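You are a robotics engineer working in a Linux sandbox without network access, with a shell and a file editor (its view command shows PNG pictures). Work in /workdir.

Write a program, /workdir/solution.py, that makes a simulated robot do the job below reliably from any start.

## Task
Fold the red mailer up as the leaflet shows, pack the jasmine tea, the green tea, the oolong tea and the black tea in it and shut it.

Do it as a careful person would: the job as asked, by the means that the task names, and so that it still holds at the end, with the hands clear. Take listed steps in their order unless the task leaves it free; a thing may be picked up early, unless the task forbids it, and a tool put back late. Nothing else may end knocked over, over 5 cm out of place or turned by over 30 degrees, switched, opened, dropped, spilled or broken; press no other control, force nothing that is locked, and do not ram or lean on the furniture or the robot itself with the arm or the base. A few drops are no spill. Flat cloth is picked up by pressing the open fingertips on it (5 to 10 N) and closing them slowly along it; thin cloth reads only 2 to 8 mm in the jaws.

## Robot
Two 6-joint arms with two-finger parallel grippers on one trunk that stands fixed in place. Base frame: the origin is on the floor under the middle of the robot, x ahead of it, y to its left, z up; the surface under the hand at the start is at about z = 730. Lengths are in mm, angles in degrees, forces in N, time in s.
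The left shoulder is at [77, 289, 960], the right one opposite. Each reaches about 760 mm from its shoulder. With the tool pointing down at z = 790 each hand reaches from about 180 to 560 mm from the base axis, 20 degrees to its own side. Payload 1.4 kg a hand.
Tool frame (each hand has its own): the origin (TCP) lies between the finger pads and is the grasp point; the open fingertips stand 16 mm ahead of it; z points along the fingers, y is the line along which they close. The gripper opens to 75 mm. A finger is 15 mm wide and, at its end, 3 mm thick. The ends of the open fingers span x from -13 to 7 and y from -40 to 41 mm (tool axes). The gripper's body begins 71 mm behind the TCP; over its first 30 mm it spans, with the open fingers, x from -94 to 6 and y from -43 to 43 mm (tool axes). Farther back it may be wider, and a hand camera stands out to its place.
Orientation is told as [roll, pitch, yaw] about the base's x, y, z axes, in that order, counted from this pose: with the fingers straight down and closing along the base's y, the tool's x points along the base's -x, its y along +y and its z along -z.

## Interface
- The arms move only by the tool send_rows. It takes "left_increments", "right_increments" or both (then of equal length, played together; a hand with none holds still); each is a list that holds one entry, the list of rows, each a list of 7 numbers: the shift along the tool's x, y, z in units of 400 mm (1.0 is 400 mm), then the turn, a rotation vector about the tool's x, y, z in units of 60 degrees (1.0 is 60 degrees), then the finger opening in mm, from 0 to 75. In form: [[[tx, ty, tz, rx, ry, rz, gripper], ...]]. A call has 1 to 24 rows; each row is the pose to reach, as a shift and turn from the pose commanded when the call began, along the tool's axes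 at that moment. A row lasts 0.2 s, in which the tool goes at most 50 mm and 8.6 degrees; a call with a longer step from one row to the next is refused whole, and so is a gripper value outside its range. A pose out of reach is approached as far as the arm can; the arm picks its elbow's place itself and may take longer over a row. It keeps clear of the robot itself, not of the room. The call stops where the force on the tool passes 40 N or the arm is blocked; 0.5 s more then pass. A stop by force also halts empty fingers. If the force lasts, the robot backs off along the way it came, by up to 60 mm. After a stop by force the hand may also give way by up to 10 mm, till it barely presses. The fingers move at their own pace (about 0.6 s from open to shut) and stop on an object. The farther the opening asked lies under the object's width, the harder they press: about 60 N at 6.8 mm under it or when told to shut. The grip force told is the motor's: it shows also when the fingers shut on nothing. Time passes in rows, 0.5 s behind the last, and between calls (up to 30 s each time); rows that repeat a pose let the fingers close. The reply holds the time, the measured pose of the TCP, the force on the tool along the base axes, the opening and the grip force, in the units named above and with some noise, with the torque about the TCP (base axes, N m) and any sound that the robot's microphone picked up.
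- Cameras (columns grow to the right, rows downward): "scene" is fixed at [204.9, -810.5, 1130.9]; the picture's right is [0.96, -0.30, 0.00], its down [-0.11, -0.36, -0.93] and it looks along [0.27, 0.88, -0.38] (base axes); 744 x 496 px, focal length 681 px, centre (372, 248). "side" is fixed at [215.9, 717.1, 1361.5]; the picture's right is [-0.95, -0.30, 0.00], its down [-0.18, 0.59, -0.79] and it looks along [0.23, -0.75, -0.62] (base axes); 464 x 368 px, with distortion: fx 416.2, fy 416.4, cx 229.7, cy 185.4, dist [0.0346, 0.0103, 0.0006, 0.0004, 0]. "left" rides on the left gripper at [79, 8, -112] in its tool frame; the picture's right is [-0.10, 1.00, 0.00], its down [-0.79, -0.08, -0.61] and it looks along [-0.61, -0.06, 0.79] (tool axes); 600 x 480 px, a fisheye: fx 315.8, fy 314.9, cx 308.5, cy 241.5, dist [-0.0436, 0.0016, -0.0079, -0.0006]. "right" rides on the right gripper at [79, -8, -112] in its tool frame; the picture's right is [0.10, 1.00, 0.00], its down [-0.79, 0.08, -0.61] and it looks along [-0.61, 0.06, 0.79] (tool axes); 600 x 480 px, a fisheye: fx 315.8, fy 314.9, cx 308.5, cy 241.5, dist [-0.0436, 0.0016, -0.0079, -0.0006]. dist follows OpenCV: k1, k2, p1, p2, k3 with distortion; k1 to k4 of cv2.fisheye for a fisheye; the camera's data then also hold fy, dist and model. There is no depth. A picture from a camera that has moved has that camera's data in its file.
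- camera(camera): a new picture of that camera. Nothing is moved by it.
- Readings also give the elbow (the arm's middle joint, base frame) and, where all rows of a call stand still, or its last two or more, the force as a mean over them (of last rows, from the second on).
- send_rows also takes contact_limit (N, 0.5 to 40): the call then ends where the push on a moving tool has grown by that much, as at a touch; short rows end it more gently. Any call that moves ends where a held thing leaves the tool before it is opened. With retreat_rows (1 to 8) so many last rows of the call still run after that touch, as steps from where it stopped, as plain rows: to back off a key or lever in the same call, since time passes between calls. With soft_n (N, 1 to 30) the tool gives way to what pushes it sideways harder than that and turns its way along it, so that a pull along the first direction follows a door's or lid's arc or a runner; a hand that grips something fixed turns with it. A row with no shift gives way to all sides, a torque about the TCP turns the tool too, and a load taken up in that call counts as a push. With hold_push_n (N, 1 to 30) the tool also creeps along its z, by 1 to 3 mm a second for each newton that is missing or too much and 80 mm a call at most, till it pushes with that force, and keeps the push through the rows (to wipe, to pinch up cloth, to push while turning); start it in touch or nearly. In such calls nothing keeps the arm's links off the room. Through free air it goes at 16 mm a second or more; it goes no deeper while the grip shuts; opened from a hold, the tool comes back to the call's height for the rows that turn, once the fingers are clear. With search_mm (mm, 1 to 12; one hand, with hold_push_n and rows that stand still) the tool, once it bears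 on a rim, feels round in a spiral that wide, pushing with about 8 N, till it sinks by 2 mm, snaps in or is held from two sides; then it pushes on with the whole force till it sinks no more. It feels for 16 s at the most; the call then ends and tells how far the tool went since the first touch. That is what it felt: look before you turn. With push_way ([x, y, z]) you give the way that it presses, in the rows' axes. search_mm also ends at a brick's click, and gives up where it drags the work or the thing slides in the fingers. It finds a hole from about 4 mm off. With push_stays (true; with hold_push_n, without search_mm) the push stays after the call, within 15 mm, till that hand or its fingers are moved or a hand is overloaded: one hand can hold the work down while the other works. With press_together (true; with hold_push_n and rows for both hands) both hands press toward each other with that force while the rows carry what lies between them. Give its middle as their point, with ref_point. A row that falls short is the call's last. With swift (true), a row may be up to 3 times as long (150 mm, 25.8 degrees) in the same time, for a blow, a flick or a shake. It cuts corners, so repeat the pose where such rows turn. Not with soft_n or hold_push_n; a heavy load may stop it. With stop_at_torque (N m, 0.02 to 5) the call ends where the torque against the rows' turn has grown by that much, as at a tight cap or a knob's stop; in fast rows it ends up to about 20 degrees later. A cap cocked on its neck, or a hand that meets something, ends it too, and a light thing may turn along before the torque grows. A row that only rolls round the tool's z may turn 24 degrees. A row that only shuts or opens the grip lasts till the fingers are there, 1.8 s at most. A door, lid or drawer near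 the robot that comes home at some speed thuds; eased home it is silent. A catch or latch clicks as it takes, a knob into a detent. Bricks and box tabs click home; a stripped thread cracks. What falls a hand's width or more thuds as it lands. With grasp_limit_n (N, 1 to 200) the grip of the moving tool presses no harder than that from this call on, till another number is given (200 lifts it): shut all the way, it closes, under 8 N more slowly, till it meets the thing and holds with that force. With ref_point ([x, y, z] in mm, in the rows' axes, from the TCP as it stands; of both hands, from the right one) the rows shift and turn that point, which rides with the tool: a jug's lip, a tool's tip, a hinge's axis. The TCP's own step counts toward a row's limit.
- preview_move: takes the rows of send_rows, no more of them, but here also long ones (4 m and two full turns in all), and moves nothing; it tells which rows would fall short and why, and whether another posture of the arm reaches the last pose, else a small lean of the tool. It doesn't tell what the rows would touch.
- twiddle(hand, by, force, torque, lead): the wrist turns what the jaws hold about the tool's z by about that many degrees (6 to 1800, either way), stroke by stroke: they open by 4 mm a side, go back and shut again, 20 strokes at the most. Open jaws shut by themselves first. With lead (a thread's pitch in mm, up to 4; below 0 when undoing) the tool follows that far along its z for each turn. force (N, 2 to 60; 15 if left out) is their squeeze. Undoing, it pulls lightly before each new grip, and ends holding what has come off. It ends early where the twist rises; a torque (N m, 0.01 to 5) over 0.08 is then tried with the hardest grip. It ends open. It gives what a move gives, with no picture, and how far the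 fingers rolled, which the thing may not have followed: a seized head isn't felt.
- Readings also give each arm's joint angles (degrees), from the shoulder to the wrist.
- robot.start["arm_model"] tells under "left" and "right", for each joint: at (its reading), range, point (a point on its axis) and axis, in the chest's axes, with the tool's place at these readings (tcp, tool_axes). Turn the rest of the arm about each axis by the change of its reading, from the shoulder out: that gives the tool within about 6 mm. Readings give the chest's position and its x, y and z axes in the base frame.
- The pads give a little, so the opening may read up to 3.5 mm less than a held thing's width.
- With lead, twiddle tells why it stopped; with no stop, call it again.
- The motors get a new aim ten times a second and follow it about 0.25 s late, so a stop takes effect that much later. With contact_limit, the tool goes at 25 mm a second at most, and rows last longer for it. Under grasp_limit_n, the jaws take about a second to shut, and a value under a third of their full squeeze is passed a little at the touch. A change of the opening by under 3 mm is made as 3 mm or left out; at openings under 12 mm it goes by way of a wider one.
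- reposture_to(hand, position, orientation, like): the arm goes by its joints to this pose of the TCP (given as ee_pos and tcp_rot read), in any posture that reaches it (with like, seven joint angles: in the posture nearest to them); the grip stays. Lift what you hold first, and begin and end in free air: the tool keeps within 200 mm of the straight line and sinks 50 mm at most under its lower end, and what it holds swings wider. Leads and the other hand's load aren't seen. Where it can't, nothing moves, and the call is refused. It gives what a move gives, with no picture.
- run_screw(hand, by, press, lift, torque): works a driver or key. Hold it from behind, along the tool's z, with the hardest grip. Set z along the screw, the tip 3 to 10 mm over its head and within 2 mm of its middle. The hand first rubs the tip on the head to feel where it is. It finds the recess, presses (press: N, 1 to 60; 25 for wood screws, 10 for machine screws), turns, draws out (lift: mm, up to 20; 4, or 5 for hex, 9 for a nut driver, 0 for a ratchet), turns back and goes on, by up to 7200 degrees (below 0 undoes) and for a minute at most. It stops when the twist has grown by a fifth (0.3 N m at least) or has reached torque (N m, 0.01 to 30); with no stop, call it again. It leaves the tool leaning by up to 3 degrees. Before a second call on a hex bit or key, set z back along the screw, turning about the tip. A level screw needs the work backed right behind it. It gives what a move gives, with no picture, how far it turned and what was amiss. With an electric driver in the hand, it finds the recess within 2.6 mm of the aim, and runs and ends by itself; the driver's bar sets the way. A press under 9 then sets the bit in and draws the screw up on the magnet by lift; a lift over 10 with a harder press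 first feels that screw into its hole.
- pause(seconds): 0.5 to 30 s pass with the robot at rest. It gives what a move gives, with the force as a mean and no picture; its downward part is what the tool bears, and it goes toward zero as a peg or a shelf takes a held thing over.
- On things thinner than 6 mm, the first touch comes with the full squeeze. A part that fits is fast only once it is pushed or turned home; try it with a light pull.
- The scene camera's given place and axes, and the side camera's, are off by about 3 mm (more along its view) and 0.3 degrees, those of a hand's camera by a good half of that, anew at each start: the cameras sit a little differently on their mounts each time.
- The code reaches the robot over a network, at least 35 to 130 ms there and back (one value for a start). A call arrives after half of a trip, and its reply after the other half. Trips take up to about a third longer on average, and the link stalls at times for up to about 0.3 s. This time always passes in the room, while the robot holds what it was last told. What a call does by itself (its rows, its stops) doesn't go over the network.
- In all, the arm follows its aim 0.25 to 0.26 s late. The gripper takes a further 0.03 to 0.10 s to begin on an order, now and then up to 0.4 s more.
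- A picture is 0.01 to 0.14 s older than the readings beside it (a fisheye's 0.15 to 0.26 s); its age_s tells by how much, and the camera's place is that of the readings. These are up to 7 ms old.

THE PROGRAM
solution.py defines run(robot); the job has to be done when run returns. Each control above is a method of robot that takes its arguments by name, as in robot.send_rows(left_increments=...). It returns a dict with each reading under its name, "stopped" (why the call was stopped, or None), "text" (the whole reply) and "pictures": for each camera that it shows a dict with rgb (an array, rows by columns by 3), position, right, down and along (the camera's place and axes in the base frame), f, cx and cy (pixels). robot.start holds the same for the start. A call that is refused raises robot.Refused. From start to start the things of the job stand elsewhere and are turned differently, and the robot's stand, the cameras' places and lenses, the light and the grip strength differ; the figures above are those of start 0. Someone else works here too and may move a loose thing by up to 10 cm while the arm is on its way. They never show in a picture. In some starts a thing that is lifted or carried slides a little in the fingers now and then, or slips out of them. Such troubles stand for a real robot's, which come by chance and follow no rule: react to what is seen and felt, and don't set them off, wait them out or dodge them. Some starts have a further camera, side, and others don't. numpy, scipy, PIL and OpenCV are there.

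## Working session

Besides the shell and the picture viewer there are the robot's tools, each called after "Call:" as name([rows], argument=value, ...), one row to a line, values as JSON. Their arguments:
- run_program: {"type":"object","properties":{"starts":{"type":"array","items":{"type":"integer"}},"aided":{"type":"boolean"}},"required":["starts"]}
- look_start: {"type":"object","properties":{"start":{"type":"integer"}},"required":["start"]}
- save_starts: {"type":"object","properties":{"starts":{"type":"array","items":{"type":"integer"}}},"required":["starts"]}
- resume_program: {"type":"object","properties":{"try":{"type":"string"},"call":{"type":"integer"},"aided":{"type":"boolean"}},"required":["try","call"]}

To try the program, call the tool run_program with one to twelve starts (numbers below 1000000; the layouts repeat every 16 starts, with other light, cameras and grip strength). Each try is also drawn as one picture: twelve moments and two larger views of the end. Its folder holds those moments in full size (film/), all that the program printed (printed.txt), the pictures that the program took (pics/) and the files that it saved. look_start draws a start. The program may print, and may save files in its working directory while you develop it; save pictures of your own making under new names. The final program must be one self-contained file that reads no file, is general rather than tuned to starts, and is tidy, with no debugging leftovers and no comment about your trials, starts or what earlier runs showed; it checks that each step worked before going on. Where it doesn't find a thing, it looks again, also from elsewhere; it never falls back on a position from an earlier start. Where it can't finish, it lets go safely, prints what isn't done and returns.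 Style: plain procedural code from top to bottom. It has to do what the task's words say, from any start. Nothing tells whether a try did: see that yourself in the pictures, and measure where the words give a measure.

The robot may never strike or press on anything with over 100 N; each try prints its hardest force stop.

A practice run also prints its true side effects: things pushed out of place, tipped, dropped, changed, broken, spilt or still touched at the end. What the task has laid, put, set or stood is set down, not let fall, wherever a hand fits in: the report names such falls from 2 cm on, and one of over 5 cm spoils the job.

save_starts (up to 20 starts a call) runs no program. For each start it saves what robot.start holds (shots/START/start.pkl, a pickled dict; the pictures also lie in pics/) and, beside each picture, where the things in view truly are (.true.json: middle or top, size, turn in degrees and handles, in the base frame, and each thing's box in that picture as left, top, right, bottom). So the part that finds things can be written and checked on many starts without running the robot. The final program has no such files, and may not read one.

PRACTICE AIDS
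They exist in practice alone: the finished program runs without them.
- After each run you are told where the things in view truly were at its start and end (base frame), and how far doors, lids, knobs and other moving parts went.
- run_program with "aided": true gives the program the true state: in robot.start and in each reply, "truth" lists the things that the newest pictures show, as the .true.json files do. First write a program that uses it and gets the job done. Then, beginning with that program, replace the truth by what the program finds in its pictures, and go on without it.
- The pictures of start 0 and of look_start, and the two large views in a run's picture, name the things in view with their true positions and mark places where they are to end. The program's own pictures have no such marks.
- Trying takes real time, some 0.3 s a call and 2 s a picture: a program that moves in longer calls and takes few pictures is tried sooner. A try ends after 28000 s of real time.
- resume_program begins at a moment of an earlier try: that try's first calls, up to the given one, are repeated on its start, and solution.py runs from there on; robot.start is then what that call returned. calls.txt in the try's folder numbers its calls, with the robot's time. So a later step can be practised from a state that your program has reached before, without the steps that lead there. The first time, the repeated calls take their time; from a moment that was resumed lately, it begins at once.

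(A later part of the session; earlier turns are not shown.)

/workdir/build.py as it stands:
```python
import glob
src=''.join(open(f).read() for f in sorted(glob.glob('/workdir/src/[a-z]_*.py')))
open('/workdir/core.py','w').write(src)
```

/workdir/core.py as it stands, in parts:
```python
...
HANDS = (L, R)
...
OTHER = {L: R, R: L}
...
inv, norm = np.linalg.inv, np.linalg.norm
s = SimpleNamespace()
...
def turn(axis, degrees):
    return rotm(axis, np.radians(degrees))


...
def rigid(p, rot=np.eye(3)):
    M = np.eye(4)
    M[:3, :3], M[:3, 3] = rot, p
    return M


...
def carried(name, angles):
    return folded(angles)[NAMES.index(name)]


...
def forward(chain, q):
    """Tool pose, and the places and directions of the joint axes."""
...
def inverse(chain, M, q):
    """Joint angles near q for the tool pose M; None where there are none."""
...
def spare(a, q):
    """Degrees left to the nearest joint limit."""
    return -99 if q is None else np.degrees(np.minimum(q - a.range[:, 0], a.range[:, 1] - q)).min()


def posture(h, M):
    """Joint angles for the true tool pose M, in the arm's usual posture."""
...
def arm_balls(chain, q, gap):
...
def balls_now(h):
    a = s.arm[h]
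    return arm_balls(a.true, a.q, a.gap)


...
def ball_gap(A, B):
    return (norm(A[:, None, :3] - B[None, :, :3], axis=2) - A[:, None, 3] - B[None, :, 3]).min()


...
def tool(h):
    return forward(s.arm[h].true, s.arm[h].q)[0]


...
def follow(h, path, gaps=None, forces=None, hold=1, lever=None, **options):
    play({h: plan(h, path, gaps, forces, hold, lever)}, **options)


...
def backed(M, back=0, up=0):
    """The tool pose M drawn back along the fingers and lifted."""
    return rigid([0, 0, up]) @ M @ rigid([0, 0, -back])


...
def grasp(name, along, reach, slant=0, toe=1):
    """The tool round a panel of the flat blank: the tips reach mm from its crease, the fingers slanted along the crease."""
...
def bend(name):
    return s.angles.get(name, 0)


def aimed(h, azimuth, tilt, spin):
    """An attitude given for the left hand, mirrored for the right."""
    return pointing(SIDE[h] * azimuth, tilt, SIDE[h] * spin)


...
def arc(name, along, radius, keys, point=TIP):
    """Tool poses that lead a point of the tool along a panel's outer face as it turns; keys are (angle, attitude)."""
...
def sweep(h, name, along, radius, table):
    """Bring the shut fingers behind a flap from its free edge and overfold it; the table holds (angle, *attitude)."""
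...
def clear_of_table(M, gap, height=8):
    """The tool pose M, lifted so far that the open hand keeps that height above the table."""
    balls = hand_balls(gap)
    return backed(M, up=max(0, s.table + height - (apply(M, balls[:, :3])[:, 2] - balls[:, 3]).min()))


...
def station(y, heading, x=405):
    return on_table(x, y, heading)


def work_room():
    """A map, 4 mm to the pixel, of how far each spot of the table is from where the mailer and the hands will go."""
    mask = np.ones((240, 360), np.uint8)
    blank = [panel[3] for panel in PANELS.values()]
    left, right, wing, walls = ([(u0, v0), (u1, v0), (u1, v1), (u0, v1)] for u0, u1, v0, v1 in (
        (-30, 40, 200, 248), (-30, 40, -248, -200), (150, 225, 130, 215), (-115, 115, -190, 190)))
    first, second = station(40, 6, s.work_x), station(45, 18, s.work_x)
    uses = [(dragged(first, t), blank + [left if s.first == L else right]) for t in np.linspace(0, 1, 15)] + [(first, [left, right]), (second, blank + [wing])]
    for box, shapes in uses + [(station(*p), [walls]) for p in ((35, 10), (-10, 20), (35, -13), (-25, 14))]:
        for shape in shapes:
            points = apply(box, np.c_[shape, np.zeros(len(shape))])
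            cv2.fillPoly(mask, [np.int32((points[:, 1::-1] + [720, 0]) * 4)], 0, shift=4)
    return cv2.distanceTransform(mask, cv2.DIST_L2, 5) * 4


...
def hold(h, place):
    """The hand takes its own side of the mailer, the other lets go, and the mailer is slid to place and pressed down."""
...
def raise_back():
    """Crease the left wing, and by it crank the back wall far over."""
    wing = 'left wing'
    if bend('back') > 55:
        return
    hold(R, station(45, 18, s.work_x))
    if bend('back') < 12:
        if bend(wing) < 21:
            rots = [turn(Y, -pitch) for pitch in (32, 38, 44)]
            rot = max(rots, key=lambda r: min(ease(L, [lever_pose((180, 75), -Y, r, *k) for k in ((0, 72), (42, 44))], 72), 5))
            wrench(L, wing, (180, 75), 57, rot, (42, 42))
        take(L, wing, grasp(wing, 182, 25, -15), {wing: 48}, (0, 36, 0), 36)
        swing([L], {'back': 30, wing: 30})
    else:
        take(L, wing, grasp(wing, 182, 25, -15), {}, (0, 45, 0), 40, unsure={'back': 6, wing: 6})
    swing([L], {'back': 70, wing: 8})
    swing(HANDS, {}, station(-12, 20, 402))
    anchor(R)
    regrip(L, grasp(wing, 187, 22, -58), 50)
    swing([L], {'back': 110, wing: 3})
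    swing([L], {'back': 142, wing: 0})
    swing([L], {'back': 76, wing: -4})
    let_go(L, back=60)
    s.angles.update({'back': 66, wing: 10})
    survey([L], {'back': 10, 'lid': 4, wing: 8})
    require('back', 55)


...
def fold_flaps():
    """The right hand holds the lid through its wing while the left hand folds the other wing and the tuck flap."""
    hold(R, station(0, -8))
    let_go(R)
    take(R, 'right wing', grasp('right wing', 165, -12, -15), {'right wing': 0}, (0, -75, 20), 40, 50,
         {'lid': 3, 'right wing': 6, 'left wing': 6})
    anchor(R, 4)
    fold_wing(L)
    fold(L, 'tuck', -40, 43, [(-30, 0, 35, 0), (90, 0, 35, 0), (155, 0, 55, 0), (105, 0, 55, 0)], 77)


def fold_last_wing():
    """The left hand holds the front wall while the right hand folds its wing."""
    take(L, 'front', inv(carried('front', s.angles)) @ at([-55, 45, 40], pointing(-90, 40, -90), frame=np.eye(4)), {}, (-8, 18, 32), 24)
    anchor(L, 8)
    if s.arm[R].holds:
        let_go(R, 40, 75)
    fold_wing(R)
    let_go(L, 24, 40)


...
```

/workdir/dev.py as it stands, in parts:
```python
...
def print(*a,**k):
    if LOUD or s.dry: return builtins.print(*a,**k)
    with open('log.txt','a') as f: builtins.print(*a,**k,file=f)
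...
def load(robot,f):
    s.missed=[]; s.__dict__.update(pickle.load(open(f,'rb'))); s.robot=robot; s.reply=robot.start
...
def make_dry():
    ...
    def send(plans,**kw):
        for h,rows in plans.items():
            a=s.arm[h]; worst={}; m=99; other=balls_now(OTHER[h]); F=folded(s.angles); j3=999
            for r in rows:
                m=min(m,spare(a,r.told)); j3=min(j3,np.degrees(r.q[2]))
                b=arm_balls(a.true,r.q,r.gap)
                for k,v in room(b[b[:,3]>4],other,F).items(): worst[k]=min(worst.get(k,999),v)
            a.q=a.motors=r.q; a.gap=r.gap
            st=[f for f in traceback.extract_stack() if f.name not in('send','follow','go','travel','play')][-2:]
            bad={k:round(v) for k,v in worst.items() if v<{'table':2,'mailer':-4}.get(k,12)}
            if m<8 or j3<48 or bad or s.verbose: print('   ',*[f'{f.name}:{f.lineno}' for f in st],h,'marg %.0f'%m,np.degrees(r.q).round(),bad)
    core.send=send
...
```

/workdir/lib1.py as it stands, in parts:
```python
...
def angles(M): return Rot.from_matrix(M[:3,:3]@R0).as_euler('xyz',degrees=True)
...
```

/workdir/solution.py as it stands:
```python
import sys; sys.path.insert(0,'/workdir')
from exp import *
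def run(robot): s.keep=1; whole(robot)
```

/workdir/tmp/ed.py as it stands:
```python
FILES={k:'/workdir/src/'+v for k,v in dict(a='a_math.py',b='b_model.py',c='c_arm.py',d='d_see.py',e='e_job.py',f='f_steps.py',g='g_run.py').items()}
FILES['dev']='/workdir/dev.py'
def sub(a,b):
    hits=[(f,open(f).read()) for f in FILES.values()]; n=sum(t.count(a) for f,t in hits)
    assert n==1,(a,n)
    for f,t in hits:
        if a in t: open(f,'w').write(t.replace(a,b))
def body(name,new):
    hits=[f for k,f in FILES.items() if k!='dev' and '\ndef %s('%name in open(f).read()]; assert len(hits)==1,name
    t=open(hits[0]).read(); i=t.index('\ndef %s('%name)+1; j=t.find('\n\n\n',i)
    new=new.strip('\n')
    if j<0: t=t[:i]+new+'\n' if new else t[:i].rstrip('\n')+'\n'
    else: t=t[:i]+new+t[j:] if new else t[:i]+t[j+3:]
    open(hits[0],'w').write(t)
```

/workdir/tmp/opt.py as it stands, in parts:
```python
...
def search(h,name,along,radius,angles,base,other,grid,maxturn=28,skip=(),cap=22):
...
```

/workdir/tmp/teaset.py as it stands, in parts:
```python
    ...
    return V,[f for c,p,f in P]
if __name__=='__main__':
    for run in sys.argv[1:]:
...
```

```bash
cd /workdir; grep -A22 "## raise_back" runs/116_start16/log.txt | cut -c1-200 | head -40; echo; grep -B3 -A12 "## fold_flaps" runs/116_start18/log.txt | cut -c1-220;  grep -A16 "## fold_flaps" runs/116_start17/log.txt | cut -c1-220
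```

```text
## raise_back call 180 t 258.9 real 298
swung r [   0.6 -168.8   24.4] g 1.7 35.6 F [-4.4, 0.7, 4.1]  T 374 50 18  ri=58 li=57 front=1
  sv 186 off [ 1. -2.] -0.2 moved 5 0 q 0.94 0s 
top l [183.4  82.1   0.1] g 46.2 9.6 F [-3.5, 4.0, 22.7]  T 373 50 18  ri=57 lw=47
top l [183.4  81.1   0.2] g 43.9 10.8 F [-2.3, 4.2, 21.7]  T 373 50 18  ri=57 lw=66
  sv 210 off [ 1. -3.] 0.0 moved 1 0 q 0.93 0s lw 29/30
  sv 214 off [ 3. -5.] -0.1 moved 3 0 q 0.94 1s 
took l [175.4  97.4  23. ] g 1.7 36.3 F [3.8, -1.5, -2.6]  T 373 50 18 3 ri=59 lw=44
  off 219 left [ 0.5 -1.2 -0.9  1.5 -1.4 -2.4] [-5.7, -2.0, -0.3] []
  ! 219 stopped in row 8 (left hand): the arm was blocked; the commanded pose is now the measured one
TROUBLE the move ended early: stopped in row 8 (left hand): the arm was blocked; the commanded pose is now the measured one [('raise_back', 1572), ('swing', 1197), ('play', 490), ('send', 39), ('send'
  sv 239 off [ 0. -2.] -0.8 moved 11 3 q 0.98 4s front 0/1 back -1/-0 lid 0/0? tuck 1/0? lfe -0/0 lbe -1/0 lo -1/0 li 57/57 lw 32/31 rfe 1/1 rbe 0/1 ro -1/-0 ri 57/56 rw 0/0?
  sv 243 off [-0. -1.] -0.7 moved 1 0 q 0.91 1s ri 58/56
took r [ -11.6 -172.2   24.8] g 1.7 37.2 F [-2.0, -1.5, 1.0]  T 366 51 22  rfe=1 ri=57 li=57 front=1
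  sv 252 off [ 2. -4.] 0.0 moved 4 0 q 0.93 1s 
took l [181.6  99.   19.7] g 1.7 37.0 F [-2.9, -0.9, 2.2]  T 367 52 21  rfe=1 ri=57 lw=48
swung l [158.9 105.4  70.7] g 1.7 36.8 F [7.3, 1.6, -3.8]  T 364 51 22 2 rfe=1 ri=58 back=16 lw=28 lid=13
swung l [ 97.2 107.2 118.4] g 1.7 37.2 F [5.2, 1.6, -3.0]  T 364 51 22 1 rfe=1 ri=58 li=57 lw=8 lid=11
swung l [ 97.6 109.4 118.5] g 1.7 36.8 F [-3.6, 1.6, 2.6]  T 397 -8 22 1 rfe=1 ri=57 li=57 lw=8 lid=10
swung l [ 13.9 110.2 127. ] g 1.4 59.8 F [2.0, 1.1, 2.7]  T 400 -9 21 5 rfe=2 ri=57 rt=1 ro=2 li=57 rbe=-3 lw=6
swung l [-40.7 110.5  88.3] g 1.7 60.1 F [-0.1, 3.3, 7.1]  T 400 -10 21 6 ri=57 ro=6 li=57 lo=-2 rbe=-8 lw=6
swung l [ 89.8 111.7 123.1] g 1.4 59.8 F [-8.3, -0.1, -1.0]  T 404 -10 20 3 rfe=2 ri=57 ro=2 lbe=-1 lw=-4 lid=2
  sv 273 off [-0. -3.] -0.1 moved 3 0 q 0.98 1s back 66/16? lid 3/1 lw 14/12

above r [-11.6 -32.5  87.6] g 45.4 11.8 F [0.6, 0.6, -2.5]  T 408 -1 1  ri=91 rt=88 front=91 ro=90 li=91 lt=88 back=89 lid=-9
down r [  0.2 -30.5  25.3] g 45.1 11.7 F [-0.4, 0.1, 2.8]  T 408 -1 1  ri=91 rt=88 front=91 ro=90 li=91 lt=88 lo=90 lfe=90 back=89 lid=-9
close black tea [404.8 -33.1] 90 0.60 2 T 408 -1 1  ri=91 rt=88 front=91 li=91 lt=88 lw=20 back=89 lid=-9
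## fold_flaps call 625 t 937.2 real 1275
  sv 629 off [-4. -4.] 0.4 moved 2 0 q 0.86 0s 
took r [  0.5 -89.   35.4] g 7.7 22.9 F [-0.8, -1.2, 0.5]  T 408 -4 1  rfe=90 ri=93 rt=88 front=91 ro=90 li=91 lt=88 back=90 lid=-9
swung r [ -0.  -89.6  34.5] g 7.7 23.1 F [-3.0, -3.5, 3.6]  T 406 0 -6  rfe=90 ri=93 rt=88 front=91 ro=90 li=91 lt=88 back=90 lid=-9
  off 640 right [  3.4   5.3  10.3 -25.7   0.2  11. ] [-5.4, 3.5, -0.2] []
  sv 644 off [ 0. -8.] 0.8 moved 8 2 q 0.80 0s lid -9/-9 lw 19/20 rw 1/0
took r [ 64.  -70.5 108.3] g 1.9 52.2 F [-4.6, 1.6, 1.8]  T 408 1 -6  ri=93 rt=86 front=91 ro=90 lt=88 lw=20 back=90 lid=-9
over l [56.1 45.8 99.6] g 0.0 0.2 F [-4.5, 2.7, -5.3]  T 405 3 -8 1 ri=93 rt=86 li=91 lt=88 lo=90 lw=172 back=89 lid=-9 rw=-2
  sv 663 off [-4. -3.] -0.0 moved 9 2 q 0.91 1s lid -13/-10 lw 95/95
TROUBLE the left hand cannot take that pose [('fold_flaps', 1820), ('fold', 1152), ('sweep', 1141), ('travel', 522), ('within_limits', 277)] T 406 2 -8  ri=93 rt=86 ro=90 lt=88 lo=90 lw=95 back=89 lid=-10 rw=-2
  sv 683 off [-2. -3.] 0.1 moved 1 0 q 0.86 1s lid -12/-10 tuck 2/0 lw 96/95 rw -2/-1
  sv 687 off [-4. -3.] 0.2 moved 1 0 q 0.82 0s 
took r [ -0.7 -89.5  35. ] g 7.7 17.4 F [0.2, 0.6, 0.3]  T 405 0 -7  rfe=90 ri=94 rt=86 front=91 ro=90 li=91 lt=88 back=89 lid=-10 rw=-1
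## fold_flaps call 689 t 1040.1 real 1407
  sv 693 off [-12.  -4.] -0.8 moved 2 1 q 0.84 0s 
took r [ -1.6 -90.4  34.3] g 7.4 44.9 F [-0.7, -0.6, -0.1]  T 416 -2 1  lt=92 li=87 front=91 back=90 ri=93 rfe=90 rt=88 ro=90 lid=-8
swung r [ -2.3 -90.8  32. ] g 7.4 44.7 F [-3.3, -4.7, 2.4]  T 416 0 -7  lt=92 li=87 front=91 back=90 ri=93 rfe=90 rt=88 ro=90 lid=-8
  off 704 right [  3.5   5.1  10.9 -27.2   0.4  12.4] [-6.0, 5.5, 0.6] []
  sv 708 off [-9. -7.] -0.3 moved 6 1 q 0.83 0s lid -8/-8 lw 18/19 rw 0/0
took r [ 62.3 -69.6 109.3] g 1.8 58.4 F [-1.1, -0.3, 3.7]  T 418 0 -7  lt=92 front=91 back=90 lw=19 ri=93 rt=86 ro=90 lid=-9
over l [55.1 46.8 99.7] g 0.0 28.1 F [-4.0, 2.8, -3.7]  T 416 1 -8 3 lo=90 lt=92 li=87 back=89 lw=172 ri=93 rt=86 ro=90 rw=-2 lid=-6
  sv 727 off [-12.  -4.] -1.1 moved 6 1 q 0.92 0s lid -11/-9 lw 94/95
TROUBLE the left hand cannot take that pose [('fold_flaps', 1820), ('fold', 1152), ('sweep', 1141), ('travel', 522), ('within_limits', 277)] T 415 1 -7  lo=90 lt=92 back=89 lw=95 ri=93 rt=86 ro=90 rw=-2 lid=-9
  sv 747 off [-12.  -4.] -1.0 moved 1 0 q 0.87 1s lid -9/-8 tuck 2/0 lw 95/95 rw -1/-1
  sv 751 off [-13.  -5.] -0.8 moved 1 0 q 0.87 0s 
took r [  0.1 -90.2  34.1] g 7.4 39.4 F [-4.8, -3.2, 0.2]  T 415 -2 -7  lt=92 li=87 front=91 back=89 ri=94 rfe=90 rt=86 ro=90 rw=-1 lid=-8
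  off 761 right [  3.7   5.2  10.3 -25.9  -1.1  10.8] [-7.4, 4.8, -0.4] []
  sv 765 off [-11.  -3.] -1.1 moved 2 0 q 0.89 0s lid -9/-8 lw 89/95 rw -5/-1
took r [ 63.4 -70.1 110. ] g 1.8 57.7 F [-4.8, 0.8, 0.9]  T 415 -2 -7  lt=92 front=91 back=90 lw=95 ri=94 rt=85 ro=90 lid=-8
TROUBLE the left hand cannot take that pose [('fold_flaps', 1820), ('fold', 1152), ('sweep', 1141), ('travel', 522), ('within_limits', 277)] T 415 -2 -7  lt=92 front=91 back=90 lw=95 ri=94 rt=85 ro=90 lid=-8
```

```bash
cd /workdir; grep -A60 "## raise_back" runs/116_start24/log.txt | cut -c1-200 | head -48; echo;  grep -A26 "## raise_back" runs/116_start21/log.txt | cut -c1-200
```

```text
## raise_back call 163 t 244.1 real 282
swung r [  -1.7 -168.4   22.2] g 1.8 36.4 F [-4.3, -0.9, 3.1]  T 353 47 17  ri=58 li=57
  sv 169 off [ 5. -3.] -0.2 moved 3 0 q 0.97 0s 
  off 179 left [ 0.5  7.7  3.4  9.8 -0.5 -0.3] [0.8, -0.2, 0.1] ['grasp_limit_n']
  ! 179 stopped in row 1 (left hand): the arm was blocked; the commanded pose is now the measured one
top l [181.7 101.9   3.2] g 0.0 5.4 F [-1.6, 3.7, 19.1]  T 354 47 17  ri=58
  off 192 left [-0.6  7.6  2.9  8.8  0.5 -0. ] [-2.8, 0.6, 4.0] []
  ! 192 stopped in row 5 (left hand): the arm was blocked (hand on something outside); the commanded pose is now the measured one
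top l [186.8  87.2   4.6] g 27.3 0.0 F [-5.0, 4.2, 2.5]  T 355 47 17  ri=58
  sv 203 off [ 5. -4.] 0.2 moved 2 1 q 0.97 1s lw -0/0
TROUBLE the crease of the left wing stands at only -0 degrees [('raise_back', 1570), ('wrench', 1080), ('require', 1034)] T 354 47 17  ri=58
  sv 223 off [ 4. -4.] 0.2 moved 1 0 q 0.97 4s front 1/1 back 0/-0 lid -0/0? tuck -0/0? lfe 0/0 lbe -0/0 lo 0/0 li 56/56 lw -1/0 rfe -0/0 rbe 0/0 ro 0/0 ri 58/58 rw -0/0?
  sv 227 off [ 4. -4.] 0.2 moved 0 0 q 0.95 1s ri 58/58
took r [ -11.1 -172.1   25.3] g 1.8 36.2 F [0.2, -0.1, 1.3]  T 358 46 17  ri=58 li=56
  sv 236 off [ 4. -3.] 0.4 moved 7 1 q 0.98 1s 
  off 243 left [ 0.6  7.4  3.6 11.  -0.3 -0.5] [-0.2, 1.0, 2.3] ['grasp_limit_n']
  ! 243 stopped in row 1 (left hand): the arm was blocked; the commanded pose is now the measured one
top l [188.8  93.6   4.7] g 31.1 4.8 F [1.1, 0.9, 1.1]  T 362 44 16  ri=59 lw=5
top l [187.4  75.5   5. ] g 45.8 10.1 F [4.6, -1.5, 20.1]  T 361 43 16  ri=59 lw=46
  off 261 left [ 0.1  8.2  2.4 11.3 -0.3 -0.7] [0.5, 1.1, 3.1] ['grasp_limit_n']
  ! 261 stopped in row 1 (left hand): the arm was blocked; the commanded pose is now the measured one
  off 265 left [ -0.2   7.3   1.9  -4.7 -13.2   3.8] [5.2, -4.2, 22.4] []
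top l [184.9  80.7   7.6] g 36.0 12.6 F [5.2, -4.2, 22.4]  T 362 42 16  ri=59 lw=70
  sv 271 off [ 3. -4.] 0.0 moved 5 0 q 0.93 1s lw 26/26
TROUBLE the left hand cannot take that pose [('raise_back', 1571), ('take', 1176), ('approach', 1022), ('travel', 522), ('within_limits', 277)] T 362 42 16  ri=60 lw=26
  sv 291 off [ 4. -4.] -0.2 moved 1 0 q 0.96 3s front 2/1 back 2/-0 lid -2/0? tuck -0/0? lfe -0/0 lbe -1/0 lo 0/0 li 56/56 lw 25/26 rfe 0/0 rbe -0/0 ro 0/-0 ri 60/60 rw -1/0?
  sv 295 off [ 4. -3.] -0.2 moved 1 0 q 0.90 1s ri 59/60
took r [ -10.7 -171.4   25.9] g 1.8 36.3 F [-1.8, 0.7, 0.0]  T 361 41 16  ri=59 li=56
swung r [ -10.3 -174.1   25.4] g 1.8 36.7 F [-0.8, -0.1, 0.1]  T 351 43 18  ri=60 li=56
  sv 305 off [ 2. -3.] 0.3 moved 5 0 q 0.63 3s 
took l [178.9  98.7  24.6] g 1.8 36.4 F [-2.3, -0.1, 2.4]  T 350 43 18  ro=-1 ri=61 lid=-1 tuck=1 lw=48
  off 310 left [ 0.9  0.7 -1.4  4.8 -2.3 -2.1] [-3.1, -0.9, -0.6] []
  ! 310 stopped in row 9 (left hand): the arm was blocked; the commanded pose is now the measured one
TROUBLE the move ended early: stopped in row 9 (left hand): the arm was blocked; the commanded pose is now the measured one [('raise_back', 1572), ('swing', 1197), ('play', 490), ('send', 39), ('send'
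  sv 330 off [ 4. -4.] -0.2 moved 2 3 q 0.97 2s front 1/1 back 0/-0 lid -1/-0? tuck 1/1? lfe 1/1 lbe -0/0 lo 1/0 li 56/56 lw 33/33 rfe 1/1 rbe 1/1 ro 1/1 ri 60/59 rw 1/1?
  sv 334 off [ 4. -3.] -0.3 moved 1 0 q 0.90 1s ri 59/59
took r [ -12.6 -169.9   26. ] g 1.8 36.8 F [0.1, 0.3, -0.8]  T 348 45 21  ri=58 li=56 rfe=1 front=1
  sv 343 off [10. -4.] 0.4 moved 9 0 q 0.96 1s 
took l [181.1  99.1  23.3] g 1.8 36.3 F [-4.0, 0.0, 1.6]  T 350 42 20 1 ri=60 tuck=1 rfe=1 lw=47
  off 349 left [ 0.7 -1.2 -1.5  2.8 -1.9 -2.4] [-5.1, -1.0, 0.0] []
  ! 349 stopped in row 9 (left hand): the arm was blocked; the commanded pose is now the measured one
END T 353 43 22  ri=60 li=56 rfe=1 lw=33
real 620 clock 527.5 calls 359

## raise_back call 209 t 315.6 real 353
swung r [  -0.8 -168.2   22.6] g 1.8 33.7 F [-5.3, 0.7, 3.9]  T 368 43 17  li=56 ri=57
  sv 215 off [6. 3.] 0.7 moved 2 0 q 0.97 0s 
top l [182.8  80.8  -1.3] g 45.9 3.9 F [-1.5, 3.6, 19.4]  T 367 42 17  ri=57 lw=46
top l [184.8  79.5  -1.1] g 43.0 10.0 F [-3.1, 3.4, 20.2]  T 367 42 17  ri=57 lw=67
  sv 239 off [6. 3.] 0.9 moved 0 0 q 0.95 0s lw 31/31
  sv 243 off [6. 3.] 1.0 moved 1 0 q 0.96 0s 
took l [180.3  98.7  18.8] g 1.8 33.0 F [-6.8, -1.5, 1.1]  T 367 42 17 1 ri=57 lw=47
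swung l [156.4 106.   69.6] g 1.8 32.8 F [8.0, 1.5, -2.7]  T 361 41 19 2 back=15 ri=59 lw=28 lid=14
swung l [ 97.7 107.1 115.1] g 1.8 32.8 F [5.1, 0.9, -4.0]  T 361 41 19  li=56 ri=57 lw=8 lid=11
swung l [100.9 107.2 117.2] g 1.8 32.9 F [-4.6, 2.3, 2.0]  T 393 -17 21 1 ri=57 lw=8 lid=10
TROUBLE the left hand has lost the left wing [('raise_back', 1578), ('regrip', 1217)] T 396 -17 19  rfe=1 li=56 back=22 ri=57 lw=29
  sv 275 off [8. 2.] 0.7 moved 1 0 q 0.93 3s front 0/1 back 20/22 lid 1/-0? tuck -1/0? lfe -1/-0 lbe -2/0 lo -1/0 li 56/56 lw 27/29 rfe 1/1 rbe 0/1 ro -0/0 ri 58/58 rw 1/1
  sv 279 off [9. 3.] 0.8 moved 1 0 q 0.90 1s ri 58/58
took r [ -11.2 -170.9   24.9] g 1.8 33.2 F [1.1, 0.0, -0.8]  T 395 -17 19  rfe=1 li=56 back=22 ri=57
swung r [ -11.3 -177.9   24.9] g 1.8 33.0 F [5.3, -1.9, 0.4]  T 369 33 17  rfe=1 li=56 back=22 ri=58
  sv 289 off [6. 3.] 0.3 moved 8 1 q 0.92 1s back 21/22? lw 29/29
took l [168.6 102.9  57. ] g 1.8 33.1 F [5.1, 0.8, -2.9]  T 369 33 17  rfe=1 back=21 ri=59 lw=29
swung l [ 95.6 107.8 119.5] g 1.8 33.8 F [5.1, 1.0, -3.8]  T 365 33 18  rfe=1 li=56 ri=58 lw=7 lid=8
swung l [ 98.1 105.8 119.1] g 1.8 33.2 F [-1.7, 1.7, 2.7]  T 393 -18 20 1 rfe=1 li=56 ro=1 ri=56 lw=8 lid=8
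swung l [ 14.  110.4 125.3] g 1.6 53.7 F [3.2, -0.2, 2.1]  T 393 -19 20 5 rfe=2 li=56 ro=3 ri=58 rbe=-3 lw=6
swung l [-39.9 114.   85.5] g 1.6 53.8 F [0.8, 1.2, 4.9]  T 392 -19 20 4 lo=-2 li=56 ro=4 ri=57 rbe=-6 lw=4
swung l [ 88.5 112.8 120.2] g 1.6 54.1 F [-7.8, 2.1, -0.4]  T 396 -18 19 3 rfe=1 li=56 ro=1 lbe=-1 ri=58 lw=-3 lid=2
  sv 308 off [10.  1.] 0.6 moved 3 0 q 0.92 1s back 66/21? lid 3/1 lw 14/13
## raise_front call 308 t 462.5 real 555
swung r [ -14.3 -175.6   24.3] g 1.8 33.1 F [3.7, -2.5, 0.3]  T 393 25 9  rfe=1 back=67 ri=58 lw=13 lid=1
  sv 315 off [6. 4.] 0.7 moved 6 0 q 0.93 1s 
```

```bash
cd /workdir; grep -h -B1 "was blocked" runs/11[0-6]_*/log.txt | grep -v TROUBLE | grep -v "^--" | cut -c1-110 | paste - - | sed -e 's/the commanded pose.*//' -e 's/stopped in //' -e 's/the arm was//' | head -60; sed -n '219,220p' runs/116_start16/calls.txt | cut -c1-400; ls runs/116_start16 | head -20
```

```text
  ! 410 stops so far: 1	  ! 410 row 10 (left hand):  blocked; 
  ! 201 stops so far: 1	  ! 201 row 6 (left hand):  blocked; 
  ! 237 stops so far: 2	  ! 237 row 5 (left hand):  blocked (hand on something outside); 
  ! 273 stops so far: 3	  ! 273 row 5 (left hand):  blocked (hand on something outside); 
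  ! 309 stops so far: 4	  ! 309 row 6 (left hand):  blocked (hand on something outside); 
  off 464 left [ 0.6  7.1  3.  10.4 -2.   0.7] [-2.9, 1.8, 6.2] []	  ! 464 row 5 (left hand):  blocked; 
  off 409 left [ 0.5  7.   3.   9.9 -1.9  1. ] [-3.2, 1.3, 7.3] []	  ! 409 row 5 (left hand):  blocked; 
  off 439 left [-1.4  3.5  4.2 16.  -4.9  2.6] [-3.7, 1.4, 6.7] ['hold_push_n', 'push_way']	  ! 439 row 24 (left hand):  blocked; 
  off 446 left [ 0.2  7.   2.8 10.7 -1.9  0.5] [-2.5, 1.7, 7.4] []	  ! 446 row 5 (left hand):  blocked; 
  off 448 left [-1.2  3.1  3.9 16.9 -5.3  1.8] [-2.1, 1.7, 7.5] ['hold_push_n', 'push_way']	  ! 448 row 24 (left hand):  blocked; 
  ! 454 heard: click, click	  ! 454 row 10 (left hand):  blocked; 
  off 416 right [ 0.   2.2  1.1  5.6 -0.6 -0.3] [-0.8, -0.4, 0.7] []	  ! 416 row 3 (left hand):  blocked; 
  off 506 right [-1.2  3.4  3.2 16.3 -6.3  2. ] [-2.7, -1.8, 7.7] ['hold_push_n', 'push_way']	  ! 506 row 24 (right hand):  blocked (hand on something outside); 
  ! 513 heard: click, click	  ! 513 row 10 (right hand):  blocked; 
  off 386 left [-1.2  3.4  4.2 15.4 -5.   2.8] [0.0, 1.4, 4.8] ['hold_push_n', 'push_way']	  ! 386 row 24 (left hand):  blocked; 
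  off 410 left [ 0.3  6.9  2.8 10.5 -1.9  0.3] [-2.8, 1.7, 6.5] []	  ! 410 row 5 (left hand):  blocked; 
  off 513 left [-1.1  2.8  3.9 16.5 -5.4  1.5] [-0.5, 0.8, 5.3] ['hold_push_n', 'push_way']	  ! 513 row 24 (left hand):  blocked; 
  off 608 right [ 0.6  5.6  2.8 11.1 -1.6  0.6] [-1.9, -0.7, 6.7] ['hold_push_n', 'push_way']	  ! 608 row 10 (right hand):  blocked; 
  off 423 left [ 0.3  6.7  2.7 10.9 -1.6  1. ] [-2.2, 2.0, 6.5] []	  ! 423 row 5 (left hand):  blocked; 
  off 173 left [ 0.7  8.3  4.   9.8 -0.5 -0.8] [-0.7, 0.5, 2.2] ['grasp_limit_n']	  ! 173 row 6 (left hand):  blocked; 
  off 213 left [ 0.3  7.1  3.1 12.  -1.8 -0.8] [0.8, 0.6, 0.5] ['grasp_limit_n']	  ! 213 row 6 (left hand):  blocked; 
  off 260 left [ 0.4  7.5  3.2 11.1 -0.4 -1. ] [-0.2, 0.4, 1.4] ['grasp_limit_n']	  ! 260 row 6 (left hand):  blocked; 
  off 300 left [ 0.3  7.3  3.5 11.4 -0.9 -1. ] [0.1, -0.2, 0.7] ['grasp_limit_n']	  ! 300 row 6 (left hand):  blocked; 
  off 219 left [ 0.5 -1.2 -0.9  1.5 -1.4 -2.4] [-5.7, -2.0, -0.3] []	  ! 219 row 8 (left hand):  blocked; 
  off 601 right [-0.9  3.5  3.9 16.8 -6.6  2.2] [-1.8, -0.3, 5.3] ['hold_push_n', 'push_way']	  ! 601 row 24 (right hand):  blocked (hand on something outside); 
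  off 445 left [ 0.5  5.7  2.6 12.  -1.7  1.1] [-3.6, 2.0, 8.8] ['hold_push_n', 'push_way']	  ! 445 row 10 (left hand):  blocked; 
  off 525 right [-1.1  3.8  3.6 16.  -6.6  2.2] [-3.5, -1.6, 7.3] ['hold_push_n', 'push_way']	  ! 525 row 24 (right hand):  blocked (hand on something outside); 
  off 547 right [ 0.4  5.1  2.6 13.  -2.   0.3] [-3.9, -2.2, 10.6] ['hold_push_n', 'push_way']	  ! 547 row 10 (right hand):  blocked; 
  off 522 right [ 0.4  4.9  2.5 12.3 -2.   0. ] [-3.3, -2.4, 10.1] ['hold_push_n', 'push_way']	  ! 522 row 10 (right hand):  blocked; 
  off 401 left [-0.9  3.   4.2 16.2 -4.5  2.7] [-0.8, 0.6, 3.3] ['hold_push_n', 'push_way']	  ! 401 row 24 (left hand):  blocked; 
  ! 409 heard: click, click	  ! 409 row 10 (left hand):  blocked; 
  off 556 left [ 0.6  5.4  2.4 13.4 -1.7  0.7] [-3.5, 2.7, 10.7] ['hold_push_n', 'push_way']	  ! 556 row 10 (left hand):  blocked; 
  off 572 left [ 0.3  5.3  2.4 12.7 -2.   0.3] [-4.0, 2.1, 10.5] ['hold_push_n', 'push_way']	  ! 572 row 10 (left hand):  blocked; 
  off 179 left [ 0.5  7.7  3.4  9.8 -0.5 -0.3] [0.8, -0.2, 0.1] ['grasp_limit_n']	  ! 179 row 1 (left hand):  blocked; 
  off 192 left [-0.6  7.6  2.9  8.8  0.5 -0. ] [-2.8, 0.6, 4.0] []	  ! 192 row 5 (left hand):  blocked (hand on something outside); 
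  off 243 left [ 0.6  7.4  3.6 11.  -0.3 -0.5] [-0.2, 1.0, 2.3] ['grasp_limit_n']	  ! 243 row 1 (left hand):  blocked; 
  off 261 left [ 0.1  8.2  2.4 11.3 -0.3 -0.7] [0.5, 1.1, 3.1] ['grasp_limit_n']	  ! 261 row 1 (left hand):  blocked; 
  off 310 left [ 0.9  0.7 -1.4  4.8 -2.3 -2.1] [-3.1, -0.9, -0.6] []	  ! 310 row 9 (left hand):  blocked; 
  off 349 left [ 0.7 -1.2 -1.5  2.8 -1.9 -2.4] [-5.1, -1.0, 0.0] []	  ! 349 row 9 (left hand):  blocked; 
219 312.6 s send_rows
220 313.4 s reposture_to
c180.pkl
c2.pkl
c273.pkl
c335.pkl
c36.pkl
c374.pkl
c431.pkl
c534.pkl
c620.pkl
c670.pkl
c702.pkl
c722.pkl
c742.pkl
c796.pkl
c827.pkl
c85.pkl
calls.txt
film
film.png
log.txt
```

```bash
cd /workdir; cat dry.py | head -40; ls runs/116_start18/*.pkl | grep /c; ls runs/116_start24/*.pkl | grep /c; cat > tmp/a1.py <<'EOF'
import sys; sys.path.insert(0,'/workdir')
from dev import *
s.dry=True
class Rb: start={}
def ld(f): load(Rb,f)
def info(h,M):
    q=posture(h,M)
    return None if q is None else (np.degrees(q).round(),round(spare(s.arm[h],q)))
ld('/workdir/runs/116_start18/c625.pkl')
for x in (385,395,405,415):
  for lid in (0,-6,-13):
    s.box=station(0,-8,x); s.angles['lid']=lid
    keys=[(-30,aimed(L,0,35,0)),(90,aimed(L,0,35,0))]
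    print(x,lid,info(L,backed(arc('tuck',-40,62,keys)[0][0],10,10)),info(L,arc('tuck',-40,62,keys)[0][0]),info(L,arc('tuck',-40,43,keys)[0][0]))
ld('/workdir/runs/116_start24/c163.pkl')
wing='left wing'
for x in (345,355,365,375):
  for hd in (14,18,22):
    s.box=station(45,hd,x)
    G=grasp(wing,182,25,-15)
    M=s.box@carried(wing,{wing:48})@G; inside=clear_of_table(M,36); out=rigid(s.box[:3,:3]@(0,36,0))@inside
    print(x,hd,info(L,backed(out,up=15)),info(L,inside))
EOF
python tmp/a1.py
```

```text
import sys,pickle,json; sys.path.insert(0,'/workdir')
import dev; dev.make_dry()
from dev import s
k=sys.argv[1] if len(sys.argv)>1 else 6; s.verbose=len(sys.argv)>2
import solution
class R: start=pickle.load(open(f'/workdir/shots/{k}/start.pkl','rb'))
R.start['truth']=json.load(open(f'/workdir/shots/{k}/pics/000_scene.true.json'))['things']
solution.run(R)
runs/116_start18/c160.pkl
runs/116_start18/c2.pkl
runs/116_start18/c214.pkl
runs/116_start18/c276.pkl
runs/116_start18/c315.pkl
runs/116_start18/c36.pkl
runs/116_start18/c370.pkl
runs/116_start18/c428.pkl
runs/116_start18/c528.pkl
runs/116_start18/c565.pkl
runs/116_start18/c586.pkl
runs/116_start18/c605.pkl
runs/116_start18/c625.pkl
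runs/116_start18/c70.pkl
runs/116_start24/c163.pkl
runs/116_start24/c2.pkl
runs/116_start24/c36.pkl
runs/116_start24/c71.pkl
385 0 (array([ 45.,  42.,  48.,  61., 111.,  33.]), 27) (array([ 45.,  43.,  52.,  56., 111.,  33.]), 32) (array([ 46.,  40.,  61.,  51., 111.,  33.]), 37)
385 -6 (array([ 44.,  47.,  41.,  63., 111.,  32.]), 25) (array([ 44.,  47.,  45.,  59., 111.,  32.]), 29) (array([ 45.,  43.,  56.,  52., 111.,  32.]), 36)
385 -13 (array([ 43.,  55.,  29.,  67., 110.,  31.]), 21) (array([ 43.,  54.,  35.,  62., 110.,  30.]), 26) (array([ 43.,  48.,  49.,  54., 110.,  31.]), 34)
395 0 (array([ 44.,  45.,  44.,  62., 111.,  32.]), 26) (array([ 44.,  45.,  48.,  58., 111.,  32.]), 30) (array([ 45.,  42.,  57.,  52., 111.,  32.]), 36)
395 -6 (array([ 43.,  51.,  34.,  66., 110.,  31.]), 22) (array([ 43.,  50.,  40.,  61., 110.,  31.]), 27) (array([ 44.,  46.,  52.,  54., 111.,  32.]), 34)
395 -13 None (array([ 42.,  59.,  25.,  66., 110.,  30.]), 22) (array([ 43.,  51.,  44.,  56., 110.,  30.]), 32)
405 0 (array([ 44.,  48.,  38.,  65., 110.,  31.]), 23) (array([ 43.,  48.,  43.,  60., 110.,  31.]), 28) (array([ 44.,  44.,  54.,  53., 111.,  32.]), 35)
405 -6 (array([ 43.,  56.,  24.,  70., 110.,  30.]), 18) (array([ 42.,  55.,  32.,  64., 110.,  30.]), 24) (array([ 43.,  48.,  47.,  55., 110.,  31.]), 33)
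405 -13 None None (array([ 42.,  54.,  38.,  59., 110.,  30.]), 29)
415 0 (array([ 43.,  52.,  31.,  68., 110.,  31.]), 20) (array([ 43.,  51.,  37.,  63., 110.,  30.]), 25) (array([ 43.,  47.,  49.,  55., 110.,  31.]), 33)
415 -6 None None (array([ 42.,  51.,  42.,  58., 110.,  30.]), 30)
415 -13 None None (array([ 41.,  59.,  29.,  62., 109.,  29.]), 26)
345 14 None None
345 18 (array([-7., 75., 46., 78., 47., -2.]), 10) (array([-3., 78., 43., 74., 47.,  3.]), 14)
345 22 (array([-8., 67., 61., 68., 47.,  1.]), 20) (array([-4., 71., 59., 64., 46.,  6.]), 24)
355 14 None None
355 18 (array([-6., 79., 37., 83., 47., -2.]), 5) (array([-3., 83., 33., 80., 47.,  3.]), 8)
355 22 (array([-8., 70., 56., 71., 47.,  1.]), 17) (array([-4., 73., 53., 67., 46.,  6.]), 21)
365 14 None None
365 18 (array([-6., 87., 22., 90., 47., -2.]), -2) None
365 22 (array([-8., 73., 49., 74., 47.,  1.]), 14) (array([-4., 77., 45., 71., 46.,  7.]), 17)
375 14 None None
375 18 None None
375 22 (array([-8., 77., 42., 78., 47.,  1.]), 10) (array([-4., 81., 36., 76., 46.,  7.]), 12)
```

```bash
cd /workdir; cat > tmp/audit.py <<'EOF'
"dry audit of reach margins: audit.py step [step...]"
import sys,glob,re; sys.path.insert(0,'/workdir')
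import dev
from dev import *
s.dry=True
class Rb: start={}
worst={}; shift=[np.eye(4)]; tag=['']
def site():
    st=[f for f in traceback.extract_stack() if f.filename.endswith('core.py') and f.name not in('send','follow','go','travel','play','push','lead','approach','plan','within_limits')]
    return ' '.join(f'{f.name}:{f.lineno}' for f in st[-3:])
def send(plans,**kw):
    for h,rows in plans.items():
        a=s.arm[h]; w=worst.setdefault((site(),h),dict(marg=(99,''),j3=(999,''),stand=(999,''),arm=(999,'')))
        other=balls_now(OTHER[h])
        for r in rows:
            b=arm_balls(a.true,r.q,r.gap); t=arm_balls(a.read,r.told,r.gap)
            d=np.degrees(np.minimum(r.q-a.range[:,0],a.range[:,1]-r.q))
            for k,v,x in (('marg',d.min(),' j%d'%(d.argmin()+1)),('j3',np.degrees(min(r.q[2],r.told[2])),''),('arm',ball_gap(b,other),''),('stand',(np.hypot(np.maximum(t[:,0]-170,0),np.maximum(t[:,2]-850,0))-t[:,3]).min(),'')): w[k]=min(w[k],(round(v),tag[0]+x))
        a.q=a.motors=r.q; a.gap=r.gap
core.send=send
def rest(h):
    a=s.arm[h]; a.command=forward(a.read,a.motors)[0]; a.aim,a.aim_q,a.force,a.way=tool(h),a.q,np.zeros(3),np.zeros(6)
core.rest=rest
core.opening=lambda h: (50 if 'wrench' in site() else 7.5) if s.arm[h].gap<1 else s.arm[h].gap
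core.require=lambda *a: None
pending=[True]
_swing=core.swing
def swing(hands,angles,box=None,**k):
    _swing(hands,angles,box,**k)
    if box is not None: pending[0]=True
core.swing=swing
def survey(*a,**k):
    if pending[0] and not any(s.arm[h].holds for h in HANDS if False):
        D=shift[0]; s.box=rigid(D[:3,3])@s.box@rigid(0,D[:3,:3]); pending[0]=False
    return SimpleNamespace(moved=False)
core.survey=survey
def bear(h,poses):
    follow(h,poses,hold=0); rest(h); s.heard+=1
core.bear=bear; core.flatten=lambda h: None
def fold(h,name,along,radius,table,enough):
    if bend(name)<enough: core.sweep(h,name,along,radius,table); survey()
core.fold=fold
def audit(name,runs,edit=None,P=((0,0,0),(10,0,0),(-10,0,0),(0,10,0),(0,-10,0),(0,0,4),(0,0,-4),(7,0,-3),(7,0,3))):
    for d in runs:
        m=re.search(r'## %s.* call (\d+)'%name,open(d+'/log.txt').read())
        if not m: continue
        for p in P:
            load(Rb,f'{d}/c{m[1]}.pkl'); s.box=s.box@rigid([0,0,0]); shift[0]=rigid([p[0],p[1],0],turn(Z,p[2])); pending[0]=name in('fold_last_wing','shut'); tag[0]=d[-2:]+str(p).replace(' ','')
            if edit: edit()
            try: getattr(core,name)(*([L] if name=='shut' else []))
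            except Trouble as e:
                st=[f for f in traceback.extract_tb(sys.exc_info()[2]) if f.filename.endswith('core.py')]
                print('  FAIL',tag[0],e,' '.join(f'{f.name}:{f.lineno}' for f in st[:3]))
def report():
    for (k,h),w in worst.items():
        bad={n:v for n,v in w.items() if v[0]<dict(marg=5,j3=40,stand=5,arm=12)[n]}
        if bad: print(k,h[0],*(f'{n}={v[0]} {v[1]}' for n,v in bad.items()))
    worst.clear()
if __name__=='__main__':
    for name in sys.argv[1:]:
        print('==',name); audit(name,['/workdir/runs/116_start%d'%k for k in (16,21,26)]); report()
EOF
time python tmp/audit.py raise_back raise_front left_ears right_ears left_wall right_wall fold_flaps fold_last_wing shut 2>&1 | cut -c1-170
```

```text
== raise_back
  FAIL 16(0,0,-4) the left hand cannot take that pose raise_back:1571 take:1176 approach:1022
  FAIL 16(7,0,-3) the left hand cannot take that pose raise_back:1571 take:1176 approach:1022
raise_back:1571 take:1176 l j3=27 16(10,0,0)
raise_back:1571 take:1178 l j3=18 16(10,0,0)
raise_back:1571 take:1179 grip:979 l j3=18 16(10,0,0)
raise_back:1571 take:1180 l j3=17 16(10,0,0)
== raise_front
raise_front:1595 l stand=-13 21(-10,0,0)
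raise_front:1596 l stand=0 21(-10,0,0)
== left_ears
left_ears:1721 fold_front_ear:1618 sweep:1141 l stand=-6 21(-10,0,0)
left_ears:1721 fold_front_ear:1618 sweep:1142 l stand=-8 21(-10,0,0)
fold_front_ear:1618 sweep:1143 overfold:1128 l stand=3 21(0,0,4)
== right_ears
right_ears:1727 hold:1458 take:1178 l stand=-10 21(0,0,4)
right_ears:1730 fold_front_ear:1618 sweep:1141 r stand=-3 16(-10,0,0)
right_ears:1730 fold_front_ear:1618 sweep:1142 r stand=-2 16(-10,0,0)
== left_wall
== right_wall
roll_side:1654 raise_side:1643 swing:1197 r arm=7 21(0,10,0)
== fold_flaps
fold_flaps:1820 sweep:1141 l j3=32 16(0,-10,0)
fold_flaps:1820 sweep:1142 l j3=37 16(0,-10,0)
== fold_last_wing
== shut
shut:1854 l j3=37 16(0,-10,0)
shut:1855 l j3=38 16(0,-10,0)
real	2m46.336s
user	2m46.294s
sys	0m0.176s
```

```bash
cd /workdir/tmp; cat > e2.py <<'EOF'
from ed import *
sub("hold(R, station(45, 18, s.work_x))","hold(R, station(45, 22, s.work_x))")
sub("first, second = station(40, 6, s.work_x), station(45, 18, s.work_x)","first, second = station(40, 6, s.work_x), station(45, 22, s.work_x)")
sub("hold(R, station(0, -8))","hold(R, station(8, -8, 392))")
sub("[(-30, 0, 35, 0), (90, 0, 35, 0), (155, 0, 55, 0), (105, 0, 55, 0)]","[(-24, 0, 35, 0), (90, 0, 35, 0), (155, 0, 55, 0), (105, 0, 55, 0)]")
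EOF
python e2.py; cd ..; python build.py; cat > tmp/a2.py <<'EOF'
from audit import *
P=((0,0,0),(10,0,0),(-10,0,0),(7,0,-4),(7,0,4),(0,-10,0))
runs=['/workdir/runs/116_start16']
print('back'); audit('raise_back',runs,P=P); report()
def lid(): s.angles['lid']=-13
print('flaps'); audit('fold_flaps',runs,lid,P=P); report()
def mv():
    D=core.station(8,-8,392)@inv(s.box); s.box=D@s.box
    for h,a in s.arm.items():
        if a.holds: a.aim=D@a.aim; a.aim_q=a.q=a.motors=inverse(a.true,a.aim,a.aim_q)
print('last'); audit('fold_last_wing',runs,mv,P=P); report()
print('shut'); audit('shut',runs,mv,P=P); report()
EOF
cd tmp; time python a2.py | cut -c1-170; cd ..; grep -o -E "^## [a-z_]+|lid=-?[0-9]+" runs/116_start18/log.txt | uniq | tr '\n' ' '
```

```text
back
raise_back:1571 take:1176 l j3=31 16(7,0,-4)
raise_back:1571 take:1178 l j3=26 16(7,0,-4)
raise_back:1571 take:1179 grip:979 l j3=26 16(7,0,-4)
raise_back:1571 take:1180 l j3=26 16(7,0,-4)
flaps
  FAIL 16(10,0,0) the left hand cannot take that pose fold_flaps:1820 sweep:1141 travel:522
  FAIL 16(7,0,4) the left hand cannot take that pose fold_flaps:1820 sweep:1141 travel:522
  FAIL 16(0,-10,0) the left hand cannot take that pose fold_flaps:1820 sweep:1141 travel:522
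fold_flaps:1820 sweep:1141 l j3=24 16(7,0,-4)
fold_flaps:1820 sweep:1142 l j3=30 16(7,0,-4)
last
shut
## find_and_calibrate ## make_room ## curl_sides ## raise_back lid=13 lid=11 lid=9 lid=2 ## raise_front lid=1 ## left_ears ## right_ears ## left_wall ## right_wall lid=-9 lid=-8 lid=-9 ## pack lid=-9 ## pack lid=-9 ## pack lid=-9 ## pack lid=-9 ## fold_flaps lid=-9 lid=-10 
real	0m14.201s
user	0m14.282s
sys	0m0.076s
```

```bash
cd /workdir; cat > tmp/a1.py <<'EOF'
import sys; sys.path.insert(0,'/workdir')
from dev import *
s.dry=True
class Rb: start={}
def ld(f): load(Rb,f)
def info(h,M,gap):
    q=posture(h,M)
    if q is None: return None
    b=arm_balls(s.arm[h].true,q,gap); b=b[b[:,3]>5]
    return 'j3 %.0f sp %.0f tab %.0f'%(np.degrees(q[2]),spare(s.arm[h],q),(b[:,2]-b[:,3]).min()-s.table)
ld('/workdir/runs/116_start16/c180.pkl')
wing='left wing'
for x,hd in ((372,22),(380,18),(355,25)):
  for sl in (-15,-22,-30):
    s.box=station(45,hd,x)
    G=grasp(wing,182,25,sl)
    M=s.box@carried(wing,{wing:48})@G; inside=clear_of_table(M,36); out=rigid(s.box[:3,:3]@(0,36,0))@inside
    print(x,hd,sl,'lift %.0f'%(inside[2,3]-M[2,3]),info(L,backed(out,up=15),36),'|',info(L,inside,36),'|',info(L,s.box@carried(wing,{'back':30,wing:30})@G,2),'|',info(L,s.box@carried(wing,{'back':70,wing:8})@G,2),'|',info(L,station(-12,20,402)@carried(wing,{'back':70,wing:8})@G,2))
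EOF
python tmp/a1.py
```

```text
372 22 -15 lift 3 j3 57 sp 22 tab 33 | j3 55 sp 26 tab 18 | j3 103 sp 33 tab 81 | j3 136 sp 21 tab 64 | j3 128 sp 27 tab 64
372 22 -22 lift 3 j3 29 sp -0 tab 30 | None | j3 92 sp 34 tab 82 | j3 129 sp 25 tab 82 | j3 121 sp 29 tab 82
372 22 -30 lift 3 None | None | j3 76 sp 35 tab 83 | j3 121 sp 30 tab 103 | j3 112 sp 34 tab 103
380 18 -15 lift 3 j3 31 sp 7 tab 33 | j3 25 sp 9 tab 18 | j3 93 sp 32 tab 81 | j3 127 sp 18 tab 64 | j3 128 sp 27 tab 64
380 18 -22 lift 3 None | None | j3 79 sp 33 tab 82 | j3 120 sp 23 tab 82 | j3 121 sp 29 tab 82
380 18 -30 lift 3 None | None | j3 61 sp 26 tab 83 | j3 112 sp 29 tab 103 | j3 112 sp 34 tab 103
355 25 -15 lift 3 j3 75 sp 32 tab 33 | j3 72 sp 37 tab 18 | j3 114 sp 34 tab 81 | j3 145 sp 22 tab 64 | j3 128 sp 27 tab 64
355 25 -22 lift 3 j3 58 sp 16 tab 30 | j3 55 sp 20 tab 15 | j3 103 sp 34 tab 82 | j3 138 sp 26 tab 82 | j3 121 sp 29 tab 82
355 25 -30 lift 3 j3 27 sp -9 tab 23 | None | j3 90 sp 35 tab 83 | j3 130 sp 32 tab 103 | j3 112 sp 34 tab 103
```

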